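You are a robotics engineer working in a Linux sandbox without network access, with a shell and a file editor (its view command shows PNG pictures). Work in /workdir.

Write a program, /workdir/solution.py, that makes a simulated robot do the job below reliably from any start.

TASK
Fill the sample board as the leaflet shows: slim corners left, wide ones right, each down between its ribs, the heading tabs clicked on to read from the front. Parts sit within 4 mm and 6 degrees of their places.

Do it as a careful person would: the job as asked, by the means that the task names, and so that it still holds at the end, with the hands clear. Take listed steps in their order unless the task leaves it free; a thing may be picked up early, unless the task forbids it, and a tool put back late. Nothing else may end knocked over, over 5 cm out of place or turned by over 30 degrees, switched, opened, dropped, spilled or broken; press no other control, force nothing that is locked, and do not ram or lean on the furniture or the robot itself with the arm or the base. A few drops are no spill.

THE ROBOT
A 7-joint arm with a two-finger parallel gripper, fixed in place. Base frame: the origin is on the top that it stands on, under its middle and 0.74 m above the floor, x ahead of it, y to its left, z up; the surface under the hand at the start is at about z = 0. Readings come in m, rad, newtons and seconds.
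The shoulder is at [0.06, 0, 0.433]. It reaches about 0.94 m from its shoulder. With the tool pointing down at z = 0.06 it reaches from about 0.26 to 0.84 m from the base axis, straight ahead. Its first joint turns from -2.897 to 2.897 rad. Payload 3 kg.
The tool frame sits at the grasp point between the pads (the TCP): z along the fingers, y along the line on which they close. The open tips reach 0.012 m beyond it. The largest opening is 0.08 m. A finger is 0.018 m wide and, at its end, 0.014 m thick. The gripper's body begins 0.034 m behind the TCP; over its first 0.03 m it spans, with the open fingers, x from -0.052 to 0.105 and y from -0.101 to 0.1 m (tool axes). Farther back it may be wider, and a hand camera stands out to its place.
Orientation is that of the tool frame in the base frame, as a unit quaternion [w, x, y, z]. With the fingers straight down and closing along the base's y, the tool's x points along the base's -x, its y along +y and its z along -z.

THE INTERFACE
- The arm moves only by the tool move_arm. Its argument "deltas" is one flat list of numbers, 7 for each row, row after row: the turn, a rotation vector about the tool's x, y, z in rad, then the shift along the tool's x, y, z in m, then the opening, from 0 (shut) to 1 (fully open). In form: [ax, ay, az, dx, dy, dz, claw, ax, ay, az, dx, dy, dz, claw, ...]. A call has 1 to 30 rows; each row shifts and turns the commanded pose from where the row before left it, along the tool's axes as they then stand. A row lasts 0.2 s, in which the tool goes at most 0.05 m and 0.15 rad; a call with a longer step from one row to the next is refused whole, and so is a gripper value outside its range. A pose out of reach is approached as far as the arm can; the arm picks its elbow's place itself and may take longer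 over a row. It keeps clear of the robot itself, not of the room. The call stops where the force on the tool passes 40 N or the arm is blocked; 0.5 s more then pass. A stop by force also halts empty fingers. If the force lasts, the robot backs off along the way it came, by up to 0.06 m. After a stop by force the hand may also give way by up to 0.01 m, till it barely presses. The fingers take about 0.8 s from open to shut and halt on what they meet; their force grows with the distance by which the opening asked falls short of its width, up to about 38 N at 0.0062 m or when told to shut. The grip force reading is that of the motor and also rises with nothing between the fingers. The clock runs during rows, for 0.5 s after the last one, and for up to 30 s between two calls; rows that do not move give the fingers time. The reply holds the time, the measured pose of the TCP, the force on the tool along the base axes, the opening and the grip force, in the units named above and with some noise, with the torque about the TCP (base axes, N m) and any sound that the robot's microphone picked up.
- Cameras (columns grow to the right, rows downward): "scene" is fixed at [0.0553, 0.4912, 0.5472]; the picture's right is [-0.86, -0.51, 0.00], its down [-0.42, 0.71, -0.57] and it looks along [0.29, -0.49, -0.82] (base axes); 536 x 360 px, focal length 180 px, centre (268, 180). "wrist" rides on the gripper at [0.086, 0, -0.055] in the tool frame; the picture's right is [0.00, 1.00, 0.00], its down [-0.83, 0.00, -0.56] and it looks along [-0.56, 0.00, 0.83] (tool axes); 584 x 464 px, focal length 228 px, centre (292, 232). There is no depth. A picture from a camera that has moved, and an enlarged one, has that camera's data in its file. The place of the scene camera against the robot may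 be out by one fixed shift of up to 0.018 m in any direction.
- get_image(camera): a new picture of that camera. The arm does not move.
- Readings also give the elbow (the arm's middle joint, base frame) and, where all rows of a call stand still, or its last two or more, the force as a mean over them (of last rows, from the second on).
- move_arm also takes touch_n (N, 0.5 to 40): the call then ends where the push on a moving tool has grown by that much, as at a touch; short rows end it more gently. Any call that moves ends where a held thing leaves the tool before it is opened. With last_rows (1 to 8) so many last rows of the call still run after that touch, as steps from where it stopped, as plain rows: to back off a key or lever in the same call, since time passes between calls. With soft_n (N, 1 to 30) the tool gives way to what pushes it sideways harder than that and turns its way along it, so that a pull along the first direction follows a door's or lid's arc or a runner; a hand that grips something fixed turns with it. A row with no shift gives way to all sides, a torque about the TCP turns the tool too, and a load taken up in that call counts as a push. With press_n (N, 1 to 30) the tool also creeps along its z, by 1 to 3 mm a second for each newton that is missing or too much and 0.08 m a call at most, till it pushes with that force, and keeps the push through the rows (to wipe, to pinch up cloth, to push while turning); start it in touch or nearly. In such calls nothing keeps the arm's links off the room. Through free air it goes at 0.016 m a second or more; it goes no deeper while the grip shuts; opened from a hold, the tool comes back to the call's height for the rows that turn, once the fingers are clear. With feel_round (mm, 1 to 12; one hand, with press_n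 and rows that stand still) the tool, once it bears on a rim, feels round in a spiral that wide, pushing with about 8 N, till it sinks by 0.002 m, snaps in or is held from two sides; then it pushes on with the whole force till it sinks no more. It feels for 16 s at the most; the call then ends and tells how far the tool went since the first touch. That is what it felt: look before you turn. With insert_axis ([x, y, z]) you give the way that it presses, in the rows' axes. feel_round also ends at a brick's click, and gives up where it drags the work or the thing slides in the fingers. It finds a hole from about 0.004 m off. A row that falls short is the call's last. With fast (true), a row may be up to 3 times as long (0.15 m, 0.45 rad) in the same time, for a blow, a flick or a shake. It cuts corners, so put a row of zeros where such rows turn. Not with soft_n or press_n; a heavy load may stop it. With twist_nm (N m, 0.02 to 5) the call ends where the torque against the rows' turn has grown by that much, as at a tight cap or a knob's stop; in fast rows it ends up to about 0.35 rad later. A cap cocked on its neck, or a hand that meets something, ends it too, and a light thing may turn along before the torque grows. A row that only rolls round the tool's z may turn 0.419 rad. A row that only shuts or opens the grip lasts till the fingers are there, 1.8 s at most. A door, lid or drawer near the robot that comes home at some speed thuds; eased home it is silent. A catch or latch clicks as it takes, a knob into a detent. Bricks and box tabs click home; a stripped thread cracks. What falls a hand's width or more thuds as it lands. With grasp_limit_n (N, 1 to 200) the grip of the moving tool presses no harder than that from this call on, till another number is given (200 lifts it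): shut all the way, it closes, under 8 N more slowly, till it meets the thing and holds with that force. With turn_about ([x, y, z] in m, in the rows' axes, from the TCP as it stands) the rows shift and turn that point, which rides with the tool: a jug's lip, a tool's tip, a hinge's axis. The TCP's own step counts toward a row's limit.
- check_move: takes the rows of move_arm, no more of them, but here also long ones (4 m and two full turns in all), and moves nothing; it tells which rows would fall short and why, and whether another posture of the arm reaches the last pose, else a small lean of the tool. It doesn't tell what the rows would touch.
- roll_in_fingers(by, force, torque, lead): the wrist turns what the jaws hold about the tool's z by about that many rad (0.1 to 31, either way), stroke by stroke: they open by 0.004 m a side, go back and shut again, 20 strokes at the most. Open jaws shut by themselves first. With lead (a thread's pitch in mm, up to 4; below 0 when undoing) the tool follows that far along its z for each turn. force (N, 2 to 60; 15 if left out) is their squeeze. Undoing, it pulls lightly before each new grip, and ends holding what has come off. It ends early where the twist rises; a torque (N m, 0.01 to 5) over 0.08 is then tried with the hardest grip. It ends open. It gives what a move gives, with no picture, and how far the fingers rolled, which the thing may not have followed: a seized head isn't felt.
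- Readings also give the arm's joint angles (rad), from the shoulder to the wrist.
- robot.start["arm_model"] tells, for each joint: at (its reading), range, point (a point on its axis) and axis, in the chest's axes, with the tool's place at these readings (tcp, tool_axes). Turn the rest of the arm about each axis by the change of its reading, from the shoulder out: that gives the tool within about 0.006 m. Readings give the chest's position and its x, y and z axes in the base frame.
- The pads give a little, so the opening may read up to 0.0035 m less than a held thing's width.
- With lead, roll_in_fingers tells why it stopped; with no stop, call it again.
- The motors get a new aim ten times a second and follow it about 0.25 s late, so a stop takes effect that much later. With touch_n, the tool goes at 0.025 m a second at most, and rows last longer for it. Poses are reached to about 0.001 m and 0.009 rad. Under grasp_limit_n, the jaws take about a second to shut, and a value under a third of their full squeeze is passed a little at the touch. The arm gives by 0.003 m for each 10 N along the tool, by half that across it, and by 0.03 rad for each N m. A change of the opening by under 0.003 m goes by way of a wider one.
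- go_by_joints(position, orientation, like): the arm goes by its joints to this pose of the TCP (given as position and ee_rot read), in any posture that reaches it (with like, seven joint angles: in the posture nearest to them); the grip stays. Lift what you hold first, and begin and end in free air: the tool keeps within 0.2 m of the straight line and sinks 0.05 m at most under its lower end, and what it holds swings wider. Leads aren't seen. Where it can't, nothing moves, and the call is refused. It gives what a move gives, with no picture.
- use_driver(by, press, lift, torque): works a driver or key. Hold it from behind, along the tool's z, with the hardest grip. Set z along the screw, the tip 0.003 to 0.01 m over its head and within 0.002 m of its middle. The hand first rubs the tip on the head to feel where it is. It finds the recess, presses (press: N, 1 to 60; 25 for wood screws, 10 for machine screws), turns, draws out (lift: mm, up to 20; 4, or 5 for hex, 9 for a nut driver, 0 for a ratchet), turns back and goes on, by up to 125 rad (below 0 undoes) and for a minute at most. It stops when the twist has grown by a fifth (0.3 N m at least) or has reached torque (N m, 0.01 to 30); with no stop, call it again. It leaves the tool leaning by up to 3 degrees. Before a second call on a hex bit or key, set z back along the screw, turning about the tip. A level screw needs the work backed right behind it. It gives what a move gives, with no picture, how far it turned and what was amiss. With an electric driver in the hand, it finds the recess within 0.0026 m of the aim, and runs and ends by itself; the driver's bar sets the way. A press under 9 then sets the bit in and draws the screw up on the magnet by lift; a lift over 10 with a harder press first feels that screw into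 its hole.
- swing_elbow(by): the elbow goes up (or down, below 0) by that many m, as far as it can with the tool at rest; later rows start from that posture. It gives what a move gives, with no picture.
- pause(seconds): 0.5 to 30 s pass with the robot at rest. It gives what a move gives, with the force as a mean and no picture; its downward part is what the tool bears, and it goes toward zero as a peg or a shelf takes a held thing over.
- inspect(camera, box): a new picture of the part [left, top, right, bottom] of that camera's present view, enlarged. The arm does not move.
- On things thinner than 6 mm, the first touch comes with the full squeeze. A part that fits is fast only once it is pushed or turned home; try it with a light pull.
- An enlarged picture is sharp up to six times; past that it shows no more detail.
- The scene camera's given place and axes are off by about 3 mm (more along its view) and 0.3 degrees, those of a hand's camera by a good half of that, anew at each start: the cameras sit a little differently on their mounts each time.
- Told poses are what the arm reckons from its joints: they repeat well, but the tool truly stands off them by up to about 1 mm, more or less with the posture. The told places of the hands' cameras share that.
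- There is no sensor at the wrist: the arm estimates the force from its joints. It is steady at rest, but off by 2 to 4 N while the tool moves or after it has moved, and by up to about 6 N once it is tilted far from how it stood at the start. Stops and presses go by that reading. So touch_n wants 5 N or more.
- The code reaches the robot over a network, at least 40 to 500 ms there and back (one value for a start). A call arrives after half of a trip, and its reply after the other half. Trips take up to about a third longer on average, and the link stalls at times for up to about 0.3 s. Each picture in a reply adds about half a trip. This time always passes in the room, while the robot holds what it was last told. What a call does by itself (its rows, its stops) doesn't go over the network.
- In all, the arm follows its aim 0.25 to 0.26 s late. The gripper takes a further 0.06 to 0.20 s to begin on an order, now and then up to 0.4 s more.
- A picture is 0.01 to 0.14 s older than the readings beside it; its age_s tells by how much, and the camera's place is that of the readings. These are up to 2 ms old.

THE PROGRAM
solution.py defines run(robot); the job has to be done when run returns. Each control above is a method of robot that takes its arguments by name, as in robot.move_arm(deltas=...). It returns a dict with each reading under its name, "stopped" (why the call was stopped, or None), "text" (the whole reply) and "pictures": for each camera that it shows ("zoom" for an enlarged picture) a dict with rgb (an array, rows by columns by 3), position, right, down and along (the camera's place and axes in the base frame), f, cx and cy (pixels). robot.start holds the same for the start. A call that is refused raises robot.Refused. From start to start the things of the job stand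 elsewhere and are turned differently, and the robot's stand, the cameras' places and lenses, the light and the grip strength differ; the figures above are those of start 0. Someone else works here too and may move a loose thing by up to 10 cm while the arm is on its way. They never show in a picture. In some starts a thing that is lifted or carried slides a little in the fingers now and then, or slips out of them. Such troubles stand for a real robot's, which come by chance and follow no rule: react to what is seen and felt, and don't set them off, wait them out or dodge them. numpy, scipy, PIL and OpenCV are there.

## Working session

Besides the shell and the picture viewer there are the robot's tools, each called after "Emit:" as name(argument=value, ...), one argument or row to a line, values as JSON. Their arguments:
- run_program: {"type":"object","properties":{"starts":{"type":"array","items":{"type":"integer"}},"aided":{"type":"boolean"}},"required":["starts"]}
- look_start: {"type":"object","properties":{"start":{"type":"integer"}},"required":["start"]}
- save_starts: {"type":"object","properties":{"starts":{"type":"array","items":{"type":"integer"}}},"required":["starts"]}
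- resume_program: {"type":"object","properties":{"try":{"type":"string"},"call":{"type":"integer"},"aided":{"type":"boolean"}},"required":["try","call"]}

Start 0 reads:
clock: 0.0
position: [0.4611, 0.066, 0.3321]
ee_rot: [0.0, 0.0, 1.0, 0.0]
wrist_force: [0.0, 0.0, 0.0]
ft_torque: [0.0, 0.0, 0.0]
gripper_width: 0.0799
grip_force: 0.0
joint angles: [0.115, -0.276, 0.051, 2.655, 0.019, 0.763, 0.148]
elbow: [0.0531, 0.0032, 0.7599]
chest position: [0.0, 0.0001, 0.433]
chest axes: [[1.0, -0.0004, 0.0], [0.0004, 1.0, 0.0], [0.0, 0.0, 1.0]]
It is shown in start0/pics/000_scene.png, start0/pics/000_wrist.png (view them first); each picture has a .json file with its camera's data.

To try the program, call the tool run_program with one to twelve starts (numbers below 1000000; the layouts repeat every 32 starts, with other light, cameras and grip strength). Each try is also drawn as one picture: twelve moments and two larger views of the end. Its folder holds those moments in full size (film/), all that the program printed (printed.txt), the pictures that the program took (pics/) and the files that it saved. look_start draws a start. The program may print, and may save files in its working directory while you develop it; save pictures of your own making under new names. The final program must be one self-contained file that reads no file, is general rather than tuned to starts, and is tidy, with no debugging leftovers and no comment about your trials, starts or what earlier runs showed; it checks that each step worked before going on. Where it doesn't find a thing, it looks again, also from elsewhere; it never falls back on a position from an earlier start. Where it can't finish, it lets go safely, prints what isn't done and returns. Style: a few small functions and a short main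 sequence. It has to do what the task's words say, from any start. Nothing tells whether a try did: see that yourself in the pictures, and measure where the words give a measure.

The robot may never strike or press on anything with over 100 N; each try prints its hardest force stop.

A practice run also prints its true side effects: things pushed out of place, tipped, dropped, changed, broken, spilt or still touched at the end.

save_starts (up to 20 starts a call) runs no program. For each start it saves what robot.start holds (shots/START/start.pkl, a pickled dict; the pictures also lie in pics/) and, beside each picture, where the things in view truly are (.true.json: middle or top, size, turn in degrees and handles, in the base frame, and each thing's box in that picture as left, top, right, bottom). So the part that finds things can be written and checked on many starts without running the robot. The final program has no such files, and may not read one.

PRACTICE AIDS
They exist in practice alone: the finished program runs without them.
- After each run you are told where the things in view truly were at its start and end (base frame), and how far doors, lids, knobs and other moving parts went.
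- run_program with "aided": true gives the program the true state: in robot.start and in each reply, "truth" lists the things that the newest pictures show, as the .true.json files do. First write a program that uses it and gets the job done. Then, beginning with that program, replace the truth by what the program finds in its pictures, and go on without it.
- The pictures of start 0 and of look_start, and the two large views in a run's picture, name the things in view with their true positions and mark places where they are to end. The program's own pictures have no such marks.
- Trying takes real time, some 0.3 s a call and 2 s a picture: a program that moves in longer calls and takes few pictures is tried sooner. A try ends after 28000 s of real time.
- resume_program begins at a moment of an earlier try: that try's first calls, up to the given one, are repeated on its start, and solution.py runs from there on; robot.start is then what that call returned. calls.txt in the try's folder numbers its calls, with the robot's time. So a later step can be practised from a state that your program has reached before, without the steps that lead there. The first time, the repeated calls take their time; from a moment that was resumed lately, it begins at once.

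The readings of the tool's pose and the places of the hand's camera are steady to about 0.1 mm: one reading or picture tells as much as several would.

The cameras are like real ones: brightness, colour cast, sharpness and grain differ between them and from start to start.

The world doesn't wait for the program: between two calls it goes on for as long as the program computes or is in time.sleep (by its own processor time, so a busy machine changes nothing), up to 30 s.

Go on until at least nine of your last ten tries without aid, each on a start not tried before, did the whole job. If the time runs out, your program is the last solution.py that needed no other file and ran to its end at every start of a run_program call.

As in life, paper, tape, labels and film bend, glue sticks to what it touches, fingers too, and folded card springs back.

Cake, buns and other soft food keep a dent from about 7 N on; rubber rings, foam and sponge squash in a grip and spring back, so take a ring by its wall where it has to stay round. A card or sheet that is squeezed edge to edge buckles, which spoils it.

```bash
cd /workdir; ls -laR . | head -50; cat start0/pics/*.json; nproc; python3 -c "import cv2, scipy, numpy; print(cv2.__version__, scipy.__version__, numpy.__version__)"
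```

```text
.:
total 16
drwxr-xr-x  4 agent agent 4096 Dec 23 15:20 .
drwxr-xr-x 22 root  root  4096 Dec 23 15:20 ..
drwxr-xr-x  2 agent agent 4096 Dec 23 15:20 pics
drwxr-xr-x  3 agent agent 4096 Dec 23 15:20 start0

./pics:
total 8
drwxr-xr-x 2 agent agent 4096 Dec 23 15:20 .
drwxr-xr-x 4 agent agent 4096 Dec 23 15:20 ..

./start0:
total 12
drwxr-xr-x 3 agent agent 4096 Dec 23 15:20 .
drwxr-xr-x 4 agent agent 4096 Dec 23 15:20 ..
drwxr-xr-x 2 agent agent 4096 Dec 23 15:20 pics

./start0/pics:
total 672
drwxr-xr-x 2 agent agent   4096 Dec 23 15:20 .
drwxr-xr-x 3 agent agent   4096 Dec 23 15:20 ..
-rw-r--r-- 1 agent agent    197 Jan  1  1970 000_scene.json
-rw-r--r-- 1 agent agent 298557 Jan  1  1970 000_scene.png
-rw-r--r-- 1 agent agent    195 Jan  1  1970 000_wrist.json
-rw-r--r-- 1 agent agent 371164 Jan  1  1970 000_wrist.png
{"position": [0.0553, 0.4912, 0.5472], "right": [-0.8589, -0.5122, 0.0], "down": [-0.422, 0.7077, -0.5666], "along": [0.2902, -0.4867, -0.824], "f": 179.6, "cx": 268.0, "cy": 180.0, "age_s": 0.036}{"position": [0.375, 0.0666, 0.3865], "right": [0.0007, 1.0, -0.001], "down": [0.8273, -0.0001, 0.5618], "along": [0.5618, -0.0013, -0.8273], "f": 228.1, "cx": 292.0, "cy": 232.0, "age_s": 0.038}2
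4.12.0 1.16.1 2.3.5
```

View /workdir/start0/pics/000_scene.png

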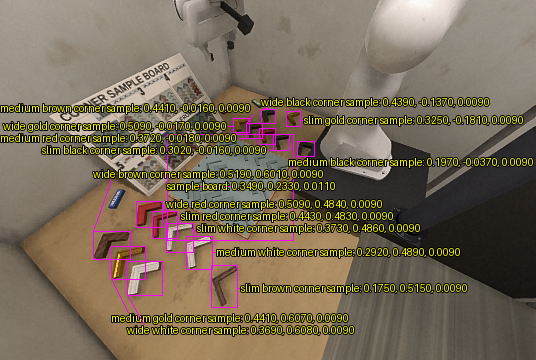

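View /workdir/start0/pics/000_wrist.png

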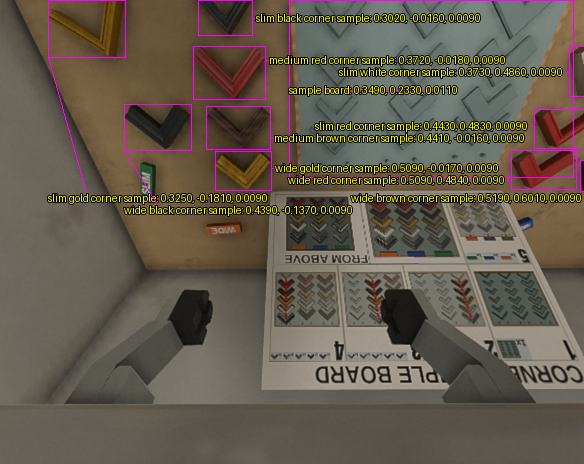

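Emit:
save_starts(
  starts=[0,1,2,3,4,5,6,7,8,9,10,11,12,13,14,15],
)

```text
shots/0: start.pkl, pics/000_scene.true.json, pics/000_wrist.true.json
shots/1: start.pkl, pics/000_scene.true.json, pics/000_wrist.true.json
shots/2: start.pkl, pics/000_scene.true.json, pics/000_wrist.true.json
shots/3: start.pkl, pics/000_scene.true.json, pics/000_wrist.true.json
shots/4: start.pkl, pics/000_scene.true.json, pics/000_wrist.true.json
shots/5: start.pkl, pics/000_scene.true.json, pics/000_wrist.true.json
shots/6: start.pkl, pics/000_scene.true.json, pics/000_wrist.true.json
shots/7: start.pkl, pics/000_scene.true.json, pics/000_wrist.true.json
shots/8: start.pkl, pics/000_scene.true.json, pics/000_wrist.true.json
shots/9: start.pkl, pics/000_scene.true.json, pics/000_wrist.true.json
shots/10: start.pkl, pics/000_scene.true.json, pics/000_wrist.true.json
shots/11: start.pkl, pics/000_scene.true.json, pics/000_wrist.true.json
shots/12: start.pkl, pics/000_scene.true.json, pics/000_wrist.true.json
shots/13: start.pkl, pics/000_scene.true.json, pics/000_wrist.true.json
shots/14: start.pkl, pics/000_scene.true.json, pics/000_wrist.true.json
shots/15: start.pkl, pics/000_scene.true.json, pics/000_wrist.true.json
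```

Emit:
look_start(
  start=1,
)

```text
clock: 0.0
position: [0.226, 0.4066, 0.3094]
ee_rot: [0.0, 0.002, 1.0, 0.001]
wrist_force: [0.0, 0.0, 0.0]
ft_torque: [0.0, 0.0, 0.0]
gripper_width: 0.08
grip_force: 0.1
joint angles: [1.141, -0.131, 0.044, 2.573, 0.01, 0.698, 1.178]
elbow: [0.0741, 0.0381, 0.7571]
chest position: [-0.0001, 0.0001, 0.4331]
chest axes: [[1.0, -0.0004, 0.0], [0.0004, 1.0, 0.0], [0.0, 0.0, 1.0]]
pictures: runs/002_start1/pics/000_scene.png, runs/002_start1/pics/000_wrist.png
```

```bash
cd /workdir; ls -R shots/0; cat shots/0/pics/000_scene.true.json; echo; python3 -c "
import pickle
s=pickle.load(open('shots/0/start.pkl','rb'))
for k,v in s.items():
    if k!='pictures': print(k,v)
print({k:(list(v.keys())) for k,v in s['pictures'].items()})
"
```

```text
shots/0:
pics
start.pkl

shots/0/pics:
000_scene.json
000_scene.png
000_scene.true.json
000_wrist.json
000_wrist.png
000_wrist.true.json
{"time_s": 0.0, "things": [{"name": "sample board", "centre": [0.349, 0.233, 0.011], "size": [0.336, 0.317, 0.022], "yaw": -87.0, "tilt": 0, "foot_top_z": [0.0, 0.022], "box": [167, 134, 293, 240]}, {"name": "slim black corner sample", "centre": [0.302, -0.016, 0.009], "size": [0.093, 0.055, 0.017], "yaw": -89.0, "tilt": 0, "foot_top_z": [0.0, 0.017], "box": [273, 134, 289, 150]}, {"name": "slim white corner sample", "centre": [0.373, 0.486, 0.009], "size": [0.093, 0.055, 0.017], "yaw": -92.0, "tilt": 0, "foot_top_z": [0.0, 0.017], "box": [166, 223, 193, 252]}, {"name": "slim gold corner sample", "centre": [0.325, -0.181, 0.009], "size": [0.093, 0.055, 0.017], "yaw": -77.0, "tilt": 0, "foot_top_z": [0.0, 0.017], "box": [286, 111, 300, 126]}, {"name": "slim brown corner sample", "centre": [0.175, 0.515, 0.009], "size": [0.093, 0.055, 0.017], "yaw": -74.0, "tilt":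 0, "foot_top_z": [0.0, 0.017], "box": [211, 265, 237, 307]}, {"name": "slim red corner sample", "centre": [0.443, 0.483, 0.009], "size": [0.093, 0.055, 0.017], "yaw": -87.0, "tilt": 0, "foot_top_z": [0.0, 0.017], "box": [152, 211, 177, 238]}, {"name": "medium black corner sample", "centre": [0.197, -0.037, 0.009], "size": [0.093, 0.059, 0.017], "yaw": -122.0, "tilt": 0, "foot_top_z": [0.0, 0.017], "box": [297, 141, 314, 156]}, {"name": "medium white corner sample", "centre": [0.292, 0.489, 0.009], "size": [0.093, 0.059, 0.017], "yaw": -84.0, "tilt": 0, "foot_top_z": [0.0, 0.017], "box": [186, 236, 212, 269]}, {"name": "medium gold corner sample", "centre": [0.441, 0.607, 0.009], "size": [0.093, 0.059, 0.017], "yaw": -90.0, "tilt": 0, "foot_top_z": [0.0, 0.017], "box": [111, 246, 145, 279]}, {"name": "medium brown corner sample", "centre": [0.441, -0.016, 0.009], "size": [0.093, 0.059, 0.017], "yaw": -89.0, "tilt": 0, "foot_top_z": [0.0, 0.017], "box": [246, 123, 262, 138]}, {"name": "medium red corner sample", "centre": [0.372, -0.018, 0.009], "size": [0.093, 0.059, 0.017], "yaw": -90.0, "tilt": 0, "foot_top_z": [0.0, 0.017], "box": [259, 128, 275, 144]}, {"name": "wide black corner sample", "centre": [0.439, -0.137, 0.009], "size": [0.093, 0.062, 0.017], "yaw": -90.0, "tilt": 0, "foot_top_z": [0.0, 0.017], "box": [261, 109, 275, 123]}, {"name": "wide white corner sample", "centre": [0.369, 0.608, 0.009], "size": [0.093, 0.062, 0.017], "yaw": -92.0, "tilt": 0, "foot_top_z": [0.0, 0.017], "box": [127, 261, 162, 295]}, {"name": "wide gold corner sample", "centre": [0.509, -0.017, 0.009], "size": [0.093, 0.062, 0.017], "yaw": -87.0, "tilt": 0, "foot_top_z": [0.0, 0.017], "box": [233, 118, 249, 132]}, {"name": "wide brown corner sample", "centre": [0.519, 0.601, 0.009], "size":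 [0.093, 0.062, 0.017], "yaw": -98.0, "tilt": 0, "foot_top_z": [0.0, 0.017], "box": [93, 231, 130, 259]}, {"name": "wide red corner sample", "centre": [0.509, 0.484, 0.009], "size": [0.093, 0.062, 0.017], "yaw": -89.0, "tilt": 0, "foot_top_z": [0.0, 0.017], "box": [136, 201, 162, 227]}]}
stopped None
text clock: 0.0
position: [0.4611, 0.066, 0.3321]
ee_rot: [0.0, 0.0, 1.0, 0.0]
wrist_force: [0.0, 0.0, 0.0]
ft_torque: [0.0, 0.0, 0.0]
gripper_width: 0.0799
grip_force: 0.0
joint angles: [0.115, -0.276, 0.051, 2.655, 0.019, 0.763, 0.148]
elbow: [0.0531, 0.0032, 0.7599]
chest position: [0.0, 0.0001, 0.433]
chest axes: [[1.0, -0.0004, 0.0], [0.0004, 1.0, 0.0], [0.0, 0.0, 1.0]]
clock 0.0
position [0.4611, 0.066, 0.3321]
ee_rot [0.0, 0.0, 1.0, 0.0]
wrist_force [0.0, 0.0, 0.0]
ft_torque [0.0, 0.0, 0.0]
gripper_width 0.0799
grip_force 0.0
joint angles [0.115, -0.276, 0.051, 2.655, 0.019, 0.763, 0.148]
elbow [0.0531, 0.0032, 0.7599]
chest position [0.0, 0.0001, 0.433]
chest axes [[1.0, -0.0004, 0.0], [0.0004, 1.0, 0.0], [0.0, 0.0, 1.0]]
arm_model {'at': [0.11519, -0.27611, 0.04992, 2.6543, 0.01902, 0.76306, 0.14923], 'range': [[-2.86234, 2.86234], [-1.72788, 1.72788], [-2.86234, 2.86234], [0.10472, 3.03687], [-2.86234, 2.86234], [-0.57596, 3.12414], [-3.64774, 2.07694]], 'point': [[0.06, 0.0, 0.0], [0.06, 0.0, 0.0], [-0.0256, -0.0099, 0.3041], [0.0527, 0.0033, 0.3265], [0.3739, 0.0532, 0.106], [0.3739, 0.0532, 0.106], [0.461, 0.0662, -0.0009]], 'axis': [[0.0, 0.0, 1.0], [-0.1149, 0.9934, 0.0], [-0.2707, -0.0313, 0.9621], [-0.1625, 0.9866, -0.0136], [0.6836, 0.1026, -0.7226], [-0.1489, 0.9889, -0.0004], [0.0003, -0.0004, -1.0]], 'slides': [False, False, False, False, False, False, False], 'tcp': [0.461, 0.0662, -0.1009], 'tool_axes': [[-1.0, -0.0003, -0.0003], [-0.0003, 1.0, -0.0004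], [0.0003, -0.0004, -1.0]]}
{'scene': ['position', 'right', 'down', 'along', 'f', 'cx', 'cy', 'age_s', 'rgb'], 'wrist': ['position', 'right', 'down', 'along', 'f', 'cx', 'cy', 'age_s', 'rgb']}
```

View /workdir/runs/002_start1/pics/000_scene.png

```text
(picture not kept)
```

View /workdir/runs/002_start1/pics/000_wrist.png

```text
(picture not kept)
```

Emit:
save_starts(
  starts=[16,17,18,19,20,21,22,23,24,25,26,27,28,29,30,31],
)

```text
shots/16: start.pkl, pics/000_scene.true.json, pics/000_wrist.true.json
shots/17: start.pkl, pics/000_scene.true.json, pics/000_wrist.true.json
shots/18: start.pkl, pics/000_scene.true.json, pics/000_wrist.true.json
shots/19: start.pkl, pics/000_scene.true.json, pics/000_wrist.true.json
shots/20: start.pkl, pics/000_scene.true.json, pics/000_wrist.true.json
shots/21: start.pkl, pics/000_scene.true.json, pics/000_wrist.true.json
shots/22: start.pkl, pics/000_scene.true.json, pics/000_wrist.true.json
shots/23: start.pkl, pics/000_scene.true.json, pics/000_wrist.true.json
shots/24: start.pkl, pics/000_scene.true.json, pics/000_wrist.true.json
shots/25: start.pkl, pics/000_scene.true.json, pics/000_wrist.true.json
shots/26: start.pkl, pics/000_scene.true.json, pics/000_wrist.true.json
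shots/27: start.pkl, pics/000_scene.true.json, pics/000_wrist.true.json
shots/28: start.pkl, pics/000_scene.true.json, pics/000_wrist.true.json
shots/29: start.pkl, pics/000_scene.true.json, pics/000_wrist.true.json
shots/30: start.pkl, pics/000_scene.true.json, pics/000_wrist.true.json
shots/31: start.pkl, pics/000_scene.true.json, pics/000_wrist.true.json
```

```bash
cd /workdir; mkdir -p v; cat > m.py <<'E'
import pickle, json, numpy as np, cv2
ims=[]
for i in range(32):
    s=pickle.load(open(f'shots/{i}/start.pkl','rb'))
    t=json.load(open(f'shots/{i}/pics/000_scene.true.json'))
    b=[x for x in t['things'] if 'board' in x['name']]
    sc=s['pictures']['scene']; w=s['pictures']['wrist']
    print(i,s['position'],s['ee_rot'],sc['position'],sc['f'],sc['rgb'].shape,w['f'],w['rgb'].shape,[(x['centre'],x['yaw'],x['size']) for x in b],len(t['things']))
    ims.append(cv2.resize(sc['rgb'],(536,360)))
for k in range(2):
    M=np.vstack([np.hstack(ims[16*k+4*r:16*k+4*r+4]) for r in range(4)])
    cv2.imwrite(f'v/m{k}.png',M[...,::-1])
E
python3 m.py
```

```text
0 [0.4611, 0.066, 0.3321] [0.0, 0.0, 1.0, 0.0] [0.0553 0.4912 0.5472] 179.6 (360, 536, 3) 228.1 (464, 584, 3) [([0.349, 0.233, 0.011], -87.0, [0.336, 0.317, 0.022])] 16
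1 [0.226, 0.4066, 0.3094] [0.0, 0.002, 1.0, 0.001] [0.3958 0.4956 0.705 ] 231.3 (360, 536, 3) 228.1 (464, 584, 3) [([0.293, 0.234, 0.011], -89.0, [0.336, 0.317, 0.022])] 16
2 [0.482, 0.0537, 0.3368] [0.0, 0.0, 1.0, 0.0] [0.1131 0.401  1.0989] 390.7 (360, 536, 3) 228.1 (464, 584, 3) [([0.363, 0.286, 0.011], -93.0, [0.336, 0.317, 0.022])] 16
3 [0.4616, -0.1999, 0.3131] [0.0, -0.001, 1.0, 0.001] [ 0.2213 -0.4909  0.5466] 191.5 (360, 536, 3) 228.1 (464, 584, 3) [([0.347, -0.163, 0.011], -139.0, [0.336, 0.317, 0.022])] 16
4 [0.4728, -0.0191, 0.3102] [0.0, 0.001, 1.0, 0.0] [0.0628 0.3115 1.1639] 442.0 (360, 536, 3) 228.1 (464, 584, 3) [([0.308, 0.232, 0.011], -90.0, [0.336, 0.317, 0.022])] 16
5 [0.4277, 0.2166, 0.329] [0.0, 0.001, 1.0, 0.0] [-0.095   0.1318  0.8841] 276.7 (360, 536, 3) 228.1 (464, 584, 3) [([0.367, -0.073, 0.011], -91.0, [0.336, 0.317, 0.022]), ([0.644, -0.065, 0.133], -90.0, [0.42, 0.193, 0.265])] 13
6 [0.4527, 0.3284, 0.3397] [-0.001, 0.001, 1.0, -0.001] [0.056  0.4924 0.7069] 223.7 (360, 536, 3) 228.1 (464, 584, 3) [([0.332, 0.137, 0.011], -91.0, [0.336, 0.317, 0.022])] 16
7 [0.4701, 0.1203, 0.2792] [0.0, 0.001, 1.0, 0.0] [0.1051 0.3716 1.0962] 479.0 (360, 536, 3) 228.1 (464, 584, 3) [([0.344, 0.331, 0.011], -91.0, [0.336, 0.317, 0.022])] 16
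8 [0.5066, 0.2381, 0.2704] [0.0, 0.0, 1.0, 0.0] [-0.0653  0.3833  1.1096] 435.6 (360, 536, 3) 228.1 (464, 584, 3) [([0.354, 0.296, 0.011], -91.0, [0.336, 0.317, 0.022])] 16
9 [0.3615, 0.4242, 0.2777] [0.0, 0.0, 1.0, 0.0] [0.0571 0.4951 0.5463] 235.4 (360, 536, 3) 228.1 (464, 584, 3) [([0.302, 0.249, 0.011], -89.0, [0.336, 0.317, 0.022])] 16
10 [0.4625, 0.3149, 0.2936] [0.0, 0.0, 1.0, 0.0] [0.0588 0.6455 0.547 ] 179.6 (360, 536, 3) 228.1 (464, 584, 3) [([0.272, 0.28, 0.011], -86.0, [0.336, 0.317, 0.022])] 16
11 [0.4905, 0.27, 0.2646] [0.0, 0.001, 1.0, 0.0] [0.2253 0.495  0.5456] 184.2 (360, 536, 3) 228.1 (464, 584, 3) [([0.334, 0.14, 0.011], -95.0, [0.336, 0.317, 0.022])] 16
12 [0.4868, 0.1169, 0.3239] [0.001, 0.0, 1.0, 0.0] [-0.0818  0.1548  0.8891] 250.4 (360, 536, 3) 228.1 (464, 584, 3) [([0.356, 0.035, 0.011], -86.0, [0.336, 0.317, 0.022])] 16
13 [0.3599, 0.3522, 0.3257] [0.0, 0.0, 1.0, 0.0] [0.0579 0.4936 0.5472] 202.9 (360, 536, 3) 228.1 (464, 584, 3) [([0.303, 0.242, 0.011], -91.0, [0.336, 0.317, 0.022])] 16
14 [0.5143, 0.2208, 0.3186] [0.0, 0.0, 1.0, 0.0] [-0.0907  0.154   0.8803] 274.2 (360, 536, 3) 228.1 (464, 584, 3) [([0.363, -0.067, 0.011], -90.0, [0.336, 0.317, 0.022]), ([0.648, -0.057, 0.133], -90.0, [0.42, 0.193, 0.265])] 12
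15 [0.4335, 0.3545, 0.3339] [0.0, 0.001, 1.0, 0.0] [0.2212 0.4937 0.5453] 181.8 (360, 536, 3) 228.1 (464, 584, 3) [([0.36, 0.236, 0.011], -92.0, [0.336, 0.317, 0.022])] 16
16 [0.0328, 0.3935, 0.3427] [0.0, 0.0, 1.0, -0.001] [0.0645 0.4002 1.0896] 404.5 (360, 536, 3) 228.1 (464, 584, 3) [([0.357, 0.245, 0.011], -90.0, [0.336, 0.317, 0.022])] 16
17 [0.3671, 0.4153, 0.2479] [0.0, 0.0, 1.0, 0.0] [0.0541 0.4947 0.5454] 218.4 (360, 536, 3) 228.1 (464, 584, 3) [([0.302, 0.231, 0.011], -90.0, [0.336, 0.317, 0.022])] 16
18 [0.14, 0.3968, 0.2825] [0.0, 0.001, 1.0, 0.0] [-0.0639  0.4925  1.4306] 473.7 (360, 536, 3) 228.1 (464, 584, 3) [([0.361, 0.132, 0.011], -88.0, [0.336, 0.317, 0.022])] 16
19 [0.2837, 0.4325, 0.2595] [0.0, 0.0, 1.0, 0.001] [-0.0316  0.5875  1.3991] 461.9 (360, 536, 3) 228.1 (464, 584, 3) [([0.309, 0.238, 0.011], -87.0, [0.336, 0.317, 0.022])] 16
20 [0.5497, 0.1087, 0.2425] [0.0, 0.0, 1.0, 0.0] [0.0325 0.2815 1.08  ] 459.8 (360, 536, 3) 228.1 (464, 584, 3) [([0.324, 0.137, 0.011], -89.0, [0.336, 0.317, 0.022])] 16
21 [0.033, 0.4056, 0.2859] [0.0, 0.0, 1.0, 0.0] [0.4017 0.6415 0.7063] 207.9 (360, 536, 3) 228.1 (464, 584, 3) [([0.308, 0.288, 0.011], -95.0, [0.336, 0.317, 0.022])] 16
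22 [0.1042, 0.4049, 0.337] [0.0, 0.0, 1.0, 0.0] [0.0064 0.3922 1.1015] 421.0 (360, 536, 3) 228.1 (464, 584, 3) [([0.287, 0.283, 0.011], -95.0, [0.336, 0.317, 0.022])] 16
23 [0.2381, 0.3723, 0.3107] [0.0, 0.001, 1.0, 0.0] [0.1007 0.4949 1.0825] 341.7 (360, 536, 3) 228.1 (464, 584, 3) [([0.298, 0.241, 0.011], -88.0, [0.336, 0.317, 0.022])] 16
24 [0.2878, 0.451, 0.2903] [0.0, 0.001, 1.0, 0.0] [0.4021 0.4953 0.5448] 179.6 (360, 536, 3) 228.1 (464, 584, 3) [([0.292, 0.279, 0.011], -90.0, [0.336, 0.317, 0.022])] 16
25 [0.3185, 0.3922, 0.2613] [0.0, 0.0, 1.0, 0.0] [0.3973 0.4938 0.5453] 229.6 (360, 536, 3) 228.1 (464, 584, 3) [([0.356, 0.133, 0.011], -93.0, [0.336, 0.317, 0.022])] 16
26 [0.3146, 0.3658, 0.3317] [-0.001, 0.0, 1.0, -0.001] [0.111  0.5086 1.0943] 352.7 (360, 536, 3) 228.1 (464, 584, 3) [([0.356, 0.239, 0.011], -87.0, [0.336, 0.317, 0.022])] 16
27 [0.3343, 0.3436, 0.2447] [0.0, 0.001, 1.0, 0.0] [0.0535 0.4953 0.545 ] 198.5 (360, 536, 3) 228.1 (464, 584, 3) [([0.27, 0.283, 0.011], -90.0, [0.336, 0.317, 0.022])] 16
28 [0.4477, 0.3356, 0.3108] [-0.001, 0.001, 1.0, 0.0] [-0.0831  0.1494  0.8889] 253.1 (360, 536, 3) 228.1 (464, 584, 3) [([0.354, -0.066, 0.011], -95.0, [0.336, 0.317, 0.022])] 11
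29 [0.3515, 0.3347, 0.3219] [0.0, 0.001, 1.0, 0.0] [0.058  0.4927 0.5476] 201.5 (360, 536, 3) 228.1 (464, 584, 3) [([0.329, 0.125, 0.011], -89.0, [0.336, 0.317, 0.022])] 16
30 [0.3336, 0.3594, 0.3285] [0.0, 0.0, 1.0, 0.0] [0.0612 0.498  0.5481] 214.0 (360, 536, 3) 228.1 (464, 584, 3) [([0.288, 0.238, 0.011], -92.0, [0.336, 0.317, 0.022])] 16
31 [0.5365, 0.0417, 0.2558] [0.001, 0.001, 1.0, 0.0] [-0.0969  0.1406  0.8787] 218.5 (360, 536, 3) 228.1 (464, 584, 3) [([0.369, 0.036, 0.011], -91.0, [0.336, 0.317, 0.022]), ([0.644, 0.035, 0.133], -90.0, [0.42, 0.193, 0.265])] 16
```

View /workdir/v/m0.png

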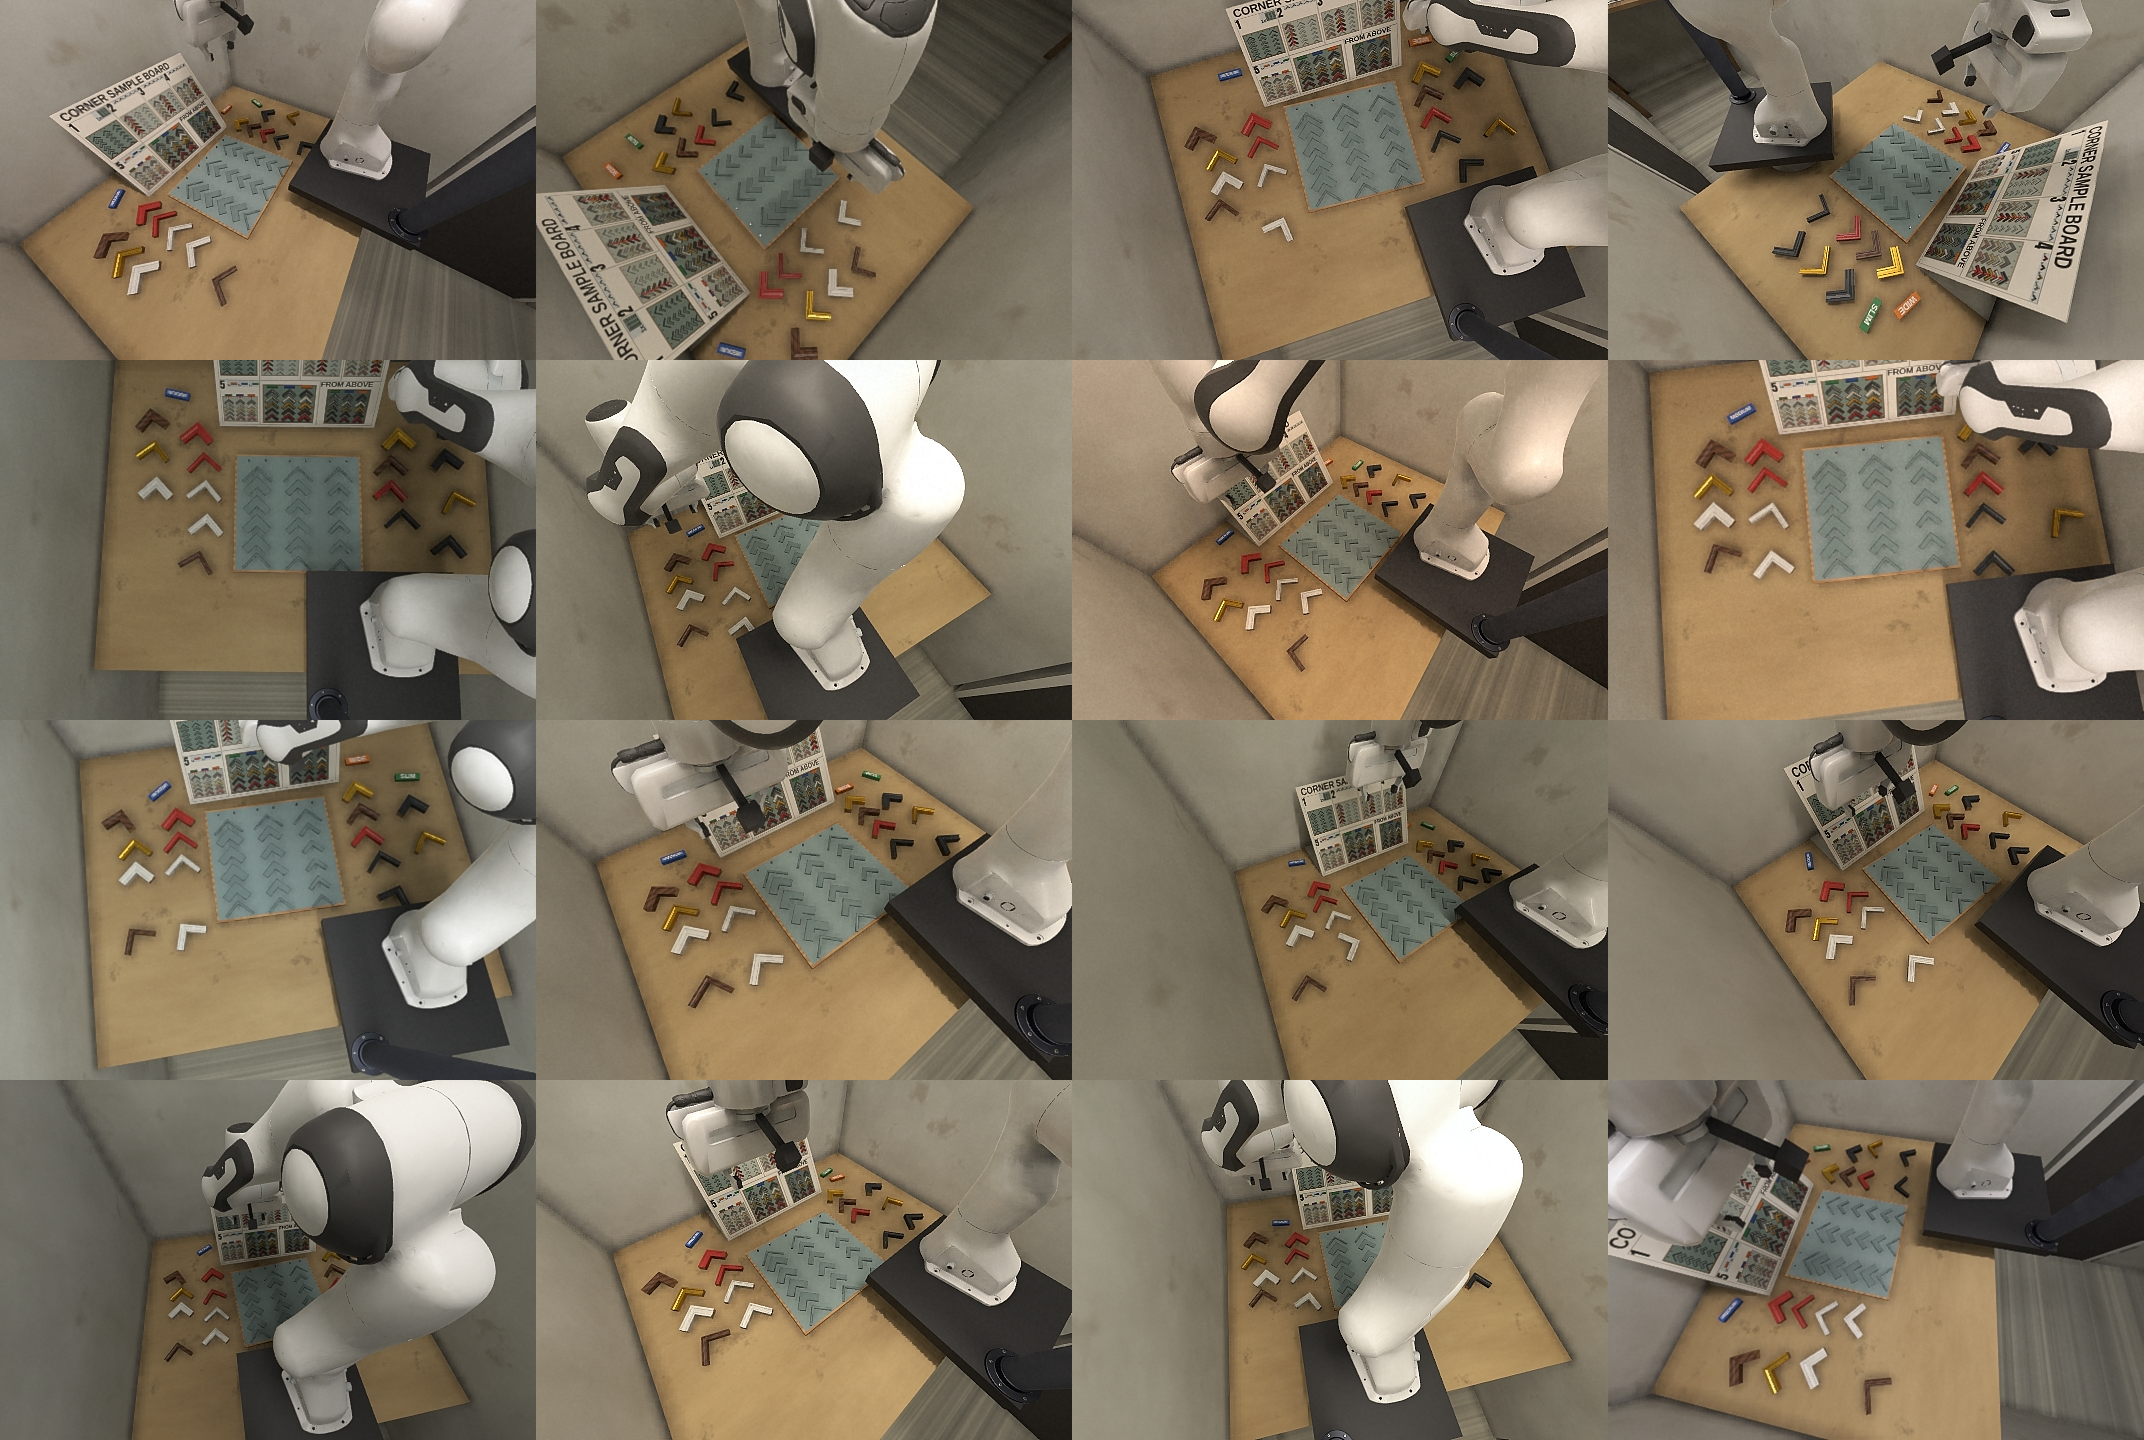

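View /workdir/v/m1.png

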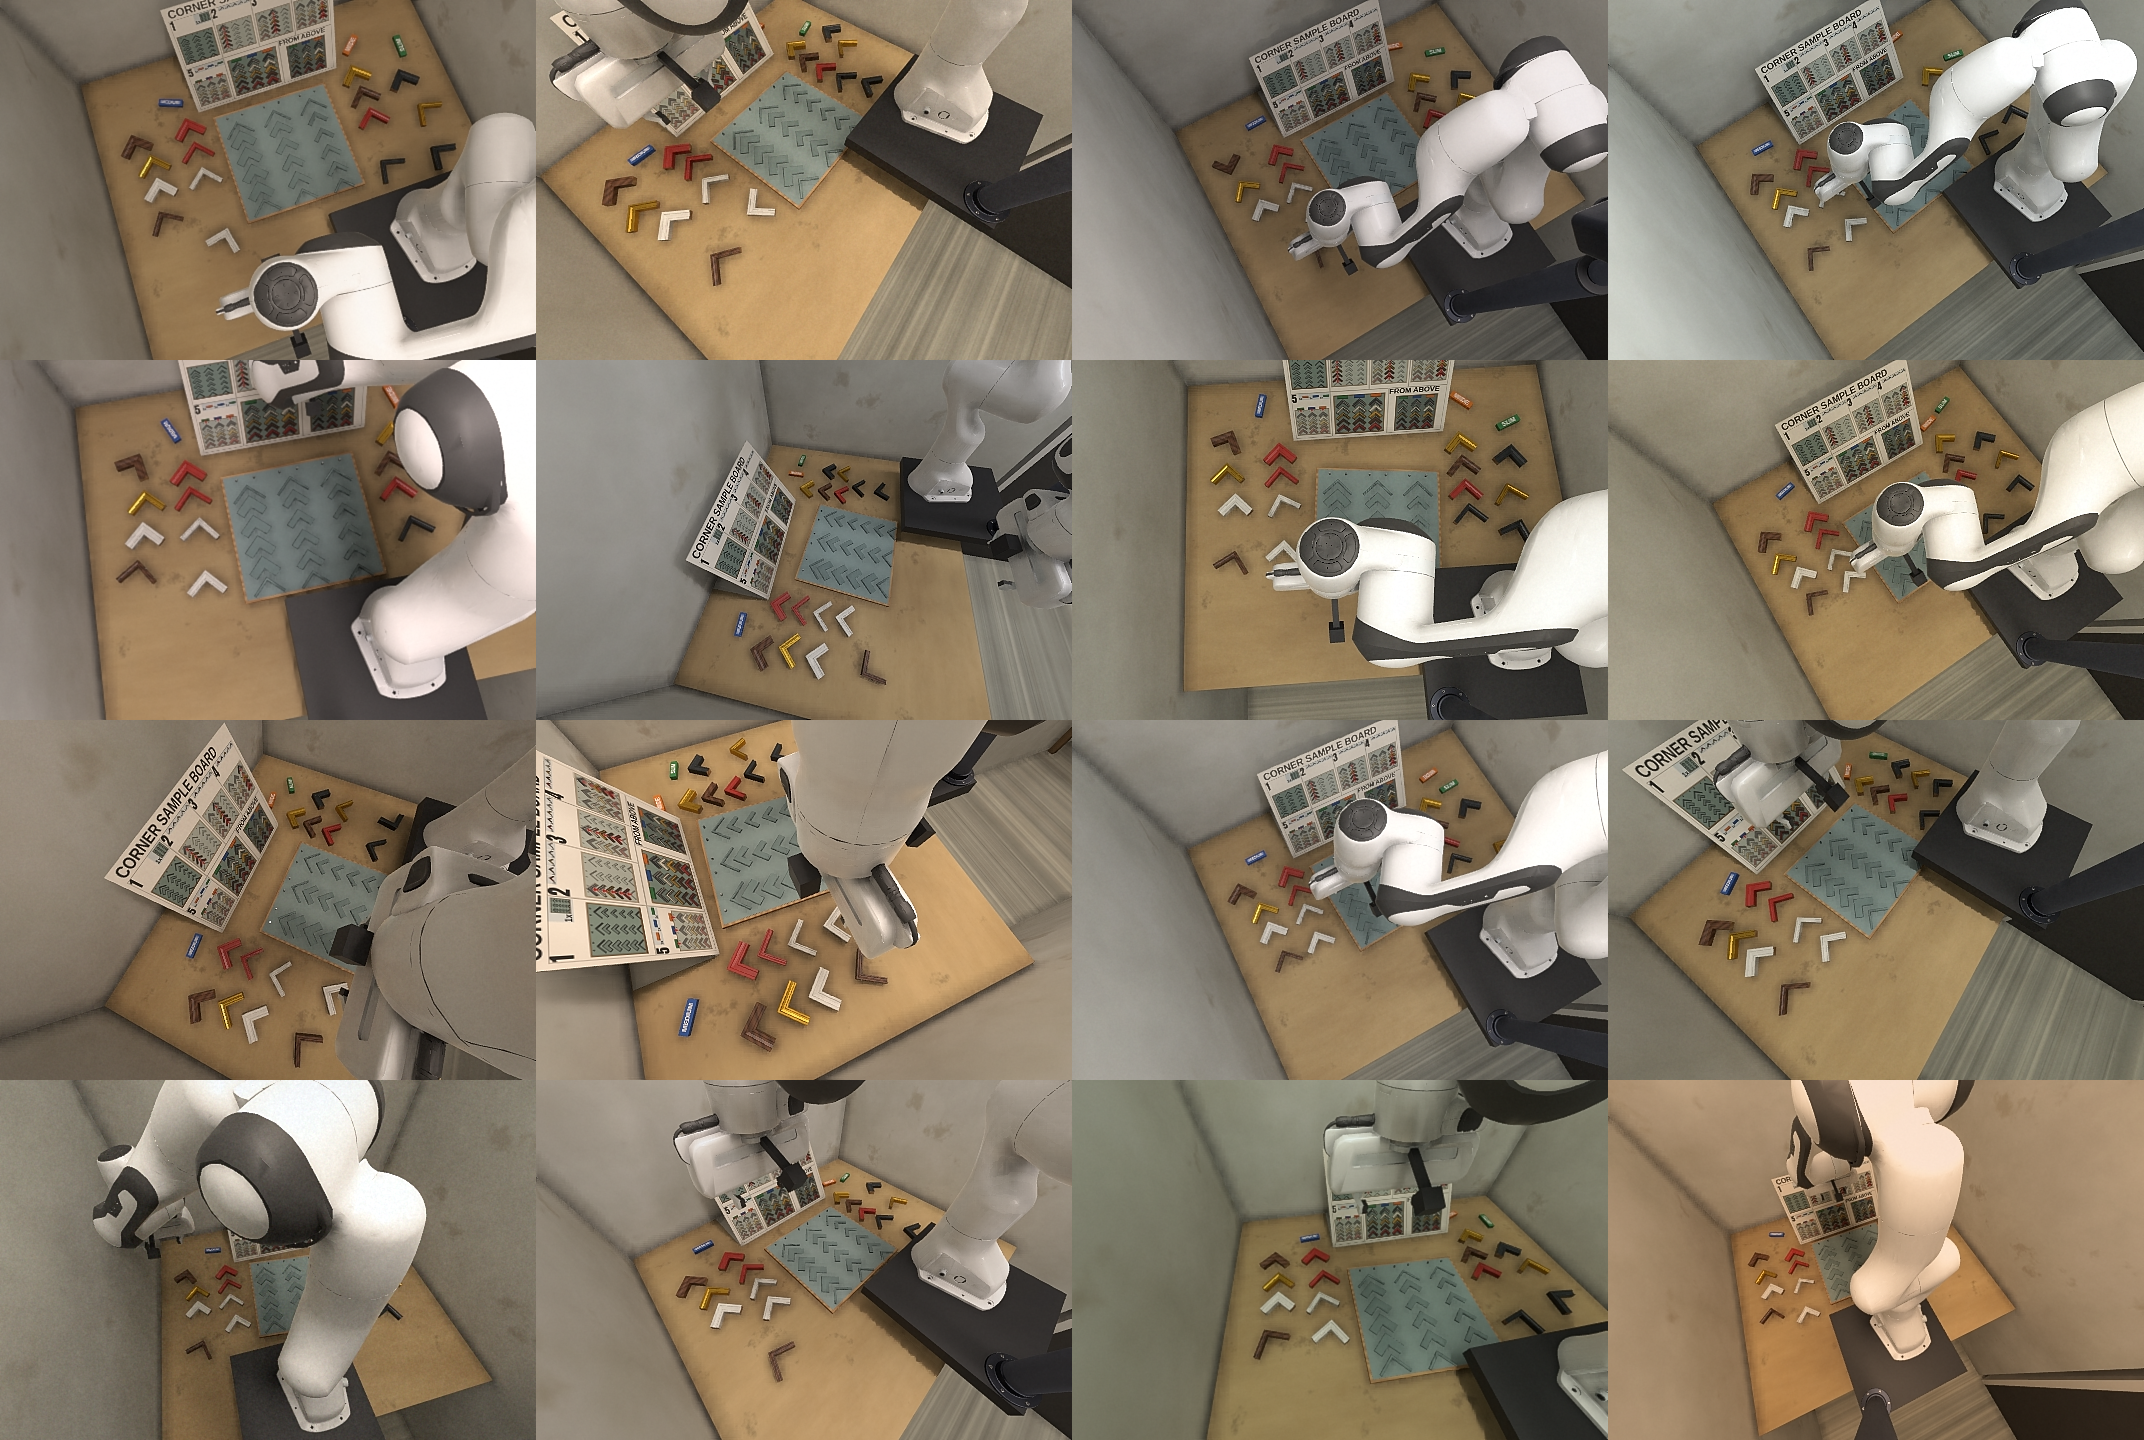

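```bash
cd /workdir; cat > lib.py <<'E'
import numpy as np, cv2, pickle
from scipy.spatial.transform import Rotation as Rot
def quat_R(q): return Rot.from_quat([q[1],q[2],q[3],q[0]]).as_matrix()
def tool(yaw=0., pitch=0.):
    return Rot.from_euler('z',yaw).as_matrix()@np.diag([-1.,1,-1])@Rot.from_euler('y',pitch).as_matrix()
class Arm:
    def __init__(s,robot):
        s.r=robot; s.last=robot.start; s.p=np.array(s.last['position']); s.R=quat_R(s.last['ee_rot']); s.claw=1.
    def go(s,p,R=None,claw=None,step=0.045,**kw):
        p=np.array(p,float); R=s.R if R is None else R
        if claw is not None: s.claw=claw
        rv=Rot.from_matrix(s.R.T@R).as_rotvec()
        n=int(max(1,np.ceil(np.linalg.norm(p-s.p)/step),np.ceil(np.linalg.norm(rv)/0.14)))
        rows=[];Rk=s.R
        for k in range(n):
            rows+=list(rv/n)+list(Rk.T@(p-s.p)/n)+[s.claw]
            Rk=Rk@Rot.from_rotvec(rv/n).as_matrix()
        s.last=s.r.move_arm(deltas=[float(x) for x in rows],**kw)
        s.p,s.R=p,R
        return s.last
E
cat lib.py > solution.py; cat >> solution.py <<'E'
def run(robot):
    a=Arm(robot)
    r=a.go([0.42,0.24,0.30],tool(0,0))
    print(r['text']); print(r['pictures'].keys())
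    r=a.go([0.42,0.24,0.30],tool(0,-0.35))
    print(r['text'])
    r=robot.get_image(camera='wrist')
    for box in ([110,60,470,400],[110,60,290,230],[290,60,470,230],[110,230,290,400],[290,230,470,400]):
        r=robot.inspect(camera='wrist',box=box)
        print(r['text'],{k:v for k,v in r['pictures']['zoom'].items() if k!='rgb'},r['pictures']['zoom']['rgb'].shape)
    r=a.go([0.42,0.24,0.30],tool(0,0.596))
    print(r['text'])
    r=robot.get_image(camera='wrist')
    r=robot.inspect(camera='wrist',box=[150,100,434,364])
E
```

```text
(no output)
```

Emit:
run_program(
  starts=[0],
)

```text
start 0: the program ran to its end; ended at 11 s after 11 calls; force stops 0; side effects: none; picture: runs/004_start0/film.png
truly, at the start (base frame, m): sample board middle [0.349, 0.233, 0.011], turned -87.0 degrees; slim black corner sample middle [0.302, -0.016, 0.009], turned -89.0 degrees; slim white corner sample middle [0.373, 0.486, 0.009], turned -92.0 degrees; slim gold corner sample middle [0.325, -0.181, 0.009], turned -77.0 degrees; slim brown corner sample middle [0.175, 0.515, 0.009], turned -74.0 degrees; slim red corner sample middle [0.443, 0.483, 0.009], turned -87.0 degrees; medium black corner sample middle [0.197, -0.037, 0.009], turned -122.0 degrees; medium white corner sample middle [0.292, 0.489, 0.009], turned -84.0 degrees; medium gold corner sample middle [0.441, 0.607, 0.009], turned -90.0 degrees; medium brown corner sample middle [0.441, -0.016, 0.009], turned -89.0 degrees; medium red corner sample middle [0.372, -0.018, 0.009], turned -90.0 degrees; wide black corner sample middle [0.439, -0.137, 0.009], turned -90.0 degrees; wide white corner sample middle [0.369, 0.608, 0.009], turned -92.0 degrees; wide gold corner sample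 middle [0.509, -0.017, 0.009], turned -87.0 degrees; wide brown corner sample middle [0.519, 0.601, 0.009], turned -98.0 degrees; wide red corner sample middle [0.509, 0.484, 0.009], turned -89.0 degrees
truly, at the end (base frame, m): sample board middle [0.349, 0.233, 0.011], turned -87.0 degrees; slim black corner sample middle [0.302, -0.016, 0.009], turned -89.0 degrees; slim white corner sample middle [0.373, 0.486, 0.009], turned -92.0 degrees; slim gold corner sample middle [0.325, -0.181, 0.009], turned -77.0 degrees; slim brown corner sample middle [0.175, 0.515, 0.009], turned -74.0 degrees; slim red corner sample middle [0.443, 0.483, 0.009], turned -87.0 degrees; medium black corner sample middle [0.197, -0.037, 0.009], turned -122.0 degrees; medium white corner sample middle [0.292, 0.489, 0.009], turned -84.0 degrees; medium gold corner sample middle [0.441, 0.607, 0.009], turned -90.0 degrees; medium brown corner sample middle [0.441, -0.016, 0.009], turned -89.0 degrees; medium red corner sample middle [0.372, -0.018, 0.009], turned -90.0 degrees; wide black corner sample middle [0.439, -0.137, 0.009], turned -90.0 degrees; wide white corner sample middle [0.369, 0.608, 0.009], turned -92.0 degrees; wide gold corner sample middle [0.509, -0.017, 0.009], turned -87.0 degrees; wide brown corner sample middle [0.519, 0.601, 0.009], turned -98.0 degrees; wide red corner sample middle [0.509, 0.484, 0.009], turned -89.0 degrees
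s allow a turn about the tool's z of: [1.571, -4.189]
chest position: [0.0, 0.0001, 0.433]
chest axes: [[1.0, 0.0, 0.0], [0.0, 1.0, 0.0], [0.0, 0.0, 1.0]]
dict_keys([])
clock: 3.8
position: [0.4207, 0.2402, 0.3003]
ee_rot: [0.174, 0.0, 0.985, 0.0]
wrist_force: [0.4, -1.2, -0.5]
ft_torque: [0.32, -0.07, 0.03]
gripper_width: 0.0799
grip_force: 0.0
joint angles: [0.136, -0.215, 0.469, 2.775, -0.367, 0.288, 0.946]
elbow: [0.0589, 0.0382, 0.7571]
joints allow a turn about the tool's z of: [2.094, -4.887]
chest position: [0.0, 0.0001, 0.433]
chest axes: [[1.0, 0.0, 0.0], [0.0, 1.0, 0.0], [0.0, 0.0, 1.0]]
1.36 times; it has an f, cx and cy of its own {'position': array([0.321 , 0.2407, 0.3223]), 'right': array([5.e-04, 1.e+00, 8.e-04]), 'down': array([ 0.5846, -0.001 ,  0.8113]), 'along': array([ 8.113e-01,  1.000e-04, -5.846e-01]), 'f': 311.3, 'cx': 294.7, 'cy': 234.7, 'age_s': 0.042} (464, 584, 3)
2.73 times; it has an f, cx and cy of its own {'position': array([0.321 , 0.2407, 0.3223]), 'right': array([6.e-04, 1.e+00, 7.e-04]), 'down': array([ 0.5847, -0.0009,  0.8113]), 'along': array([ 0.8113, -0.    , -0.5847]), 'f': 622.6, 'cx': 543.1, 'cy': 469.5, 'age_s': 0.026} (464, 584, 3)
2.73 times; it has an f, cx and cy of its own {'position': array([0.321 , 0.2407, 0.3223]), 'right': array([6.e-04, 1.e+00, 7.e-04]), 'down': array([ 0.5846, -0.0009,  0.8113]), 'along': array([ 0.8113, -0.    , -0.5846]), 'f': 622.6, 'cx': 51.8, 'cy': 469.5, 'age_s': 0.03} (464, 584, 3)
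2.73 times; it has an f, cx and cy of its own {'position': array([0.321 , 0.2407, 0.3223]), 'right': array([6.e-04, 1.e+00, 7.e-04]), 'down': array([ 0.5846, -0.0009,  0.8113]), 'along': array([ 0.8113, -0.    , -0.5846]), 'f': 622.6, 'cx': 543.1, 'cy': 5.5, 'age_s': 0.027} (464, 584, 3)
2.73 times; it has an f, cx and cy of its own {'position': array([0.321 , 0.2407, 0.3223]), 'right': array([6.e-04, 1.e+00, 7.e-04]), 'down': array([ 0.5846, -0.0009,  0.8113]), 'along': array([ 0.8113, -0.    , -0.5846]), 'f': 622.6, 'cx': 51.8, 'cy': 5.5, 'age_s': 0.018} (464, 584, 3)
clock: 9.5
position: [0.4204, 0.24, 0.3001]
ee_rot: [-0.292, 0.001, 0.956, -0.001]
wrist_force: [0.5, -0.6, -1.3]
ft_torque: [-0.01, -0.01, 0.06]
gripper_width: 0.0799
grip_force: 0.2
joint angles: [0.26, 0.155, 0.222, 2.21, 0.237, 1.321, 0.367]
elbow: [0.1801, 0.0509, 0.733]
joints allow a turn about the tool's z of: [1.745, -4.014]
chest position: [0.0, 0.0001, 0.433]
chest axes: [[1.0, 0.0, 0.0], [0.0, 1.0, 0.0], [0.0, 0.0, 1.0]]
```

```bash
cd /workdir; ls -R runs/004_start0; cat runs/004_start0/calls.txt; cat runs/004_start0/printed.txt | head -20
```

```text
runs/004_start0:
calls.txt
film
film.png
pics
printed.txt
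solution.py

runs/004_start0/film:
00_0s.png
01_0s.png
02_5s.png
03_5s.png
04_5s.png
05_5s.png
06_10s.png
07_10s.png
08_10s.png
09_10s.png
10_11s.png
11_11s.png

runs/004_start0/pics:
000_scene.json
000_scene.png
000_wrist.json
000_wrist.png
003_wrist.json
003_wrist.png
004_zoom.json
004_zoom.png
005_zoom.json
005_zoom.png
007_zoom.json
007_zoom.png
008_zoom.json
008_zoom.png
009_zoom.json
009_zoom.png
011_wrist.json
011_wrist.png
012_zoom.json
012_zoom.png
1 2.4 s move_arm
2 3.8 s move_arm
3 4.1 s get_image
4 4.6 s inspect
5 5.0 s inspect
6 5.5 s inspect
7 6.0 s inspect
8 6.4 s inspect
9 9.5 s move_arm
10 9.8 s get_image
11 10.2 s inspect
clock: 2.4
position: [0.4203, 0.2398, 0.3005]
ee_rot: [0.0, 0.0, 1.0, 0.0]
wrist_force: [1.4, -0.6, -0.8]
ft_torque: [0.09, 0.15, -0.01]
gripper_width: 0.0799
grip_force: 0.0
joint angles: [0.286, -0.134, 0.307, 2.599, 0.065, 0.672, 0.539]
elbow: [0.087, 0.034, 0.757]
joints allow a turn about the tool's z of: [1.571, -4.189]
chest position: [0.0, 0.0001, 0.433]
chest axes: [[1.0, 0.0, 0.0], [0.0, 1.0, 0.0], [0.0, 0.0, 1.0]]
dict_keys([])
clock: 3.8
position: [0.4207, 0.2402, 0.3003]
ee_rot: [0.174, 0.0, 0.985, 0.0]
wrist_force: [0.4, -1.2, -0.5]
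ft_torque: [0.32, -0.07, 0.03]
gripper_width: 0.0799
grip_force: 0.0
```

View /workdir/runs/004_start0/pics/004_zoom.png

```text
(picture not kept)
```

View /workdir/runs/004_start0/pics/011_wrist.png

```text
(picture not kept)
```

View /workdir/runs/004_start0/film.png

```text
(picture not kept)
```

```bash
cd /workdir; python3 -c "
import cv2,numpy as np
d='runs/004_start0/pics/'
a=[cv2.imread(d+f'{n}_zoom.png') for n in ('005','007','008','009')]
M=np.vstack([np.hstack(a[:2]),np.hstack(a[2:])])[::-1,::-1]
cv2.imwrite('v/a.png',cv2.resize(M,None,fx=1.5,fy=1.5,interpolation=cv2.INTER_CUBIC))"
```

```text
(no output)
```

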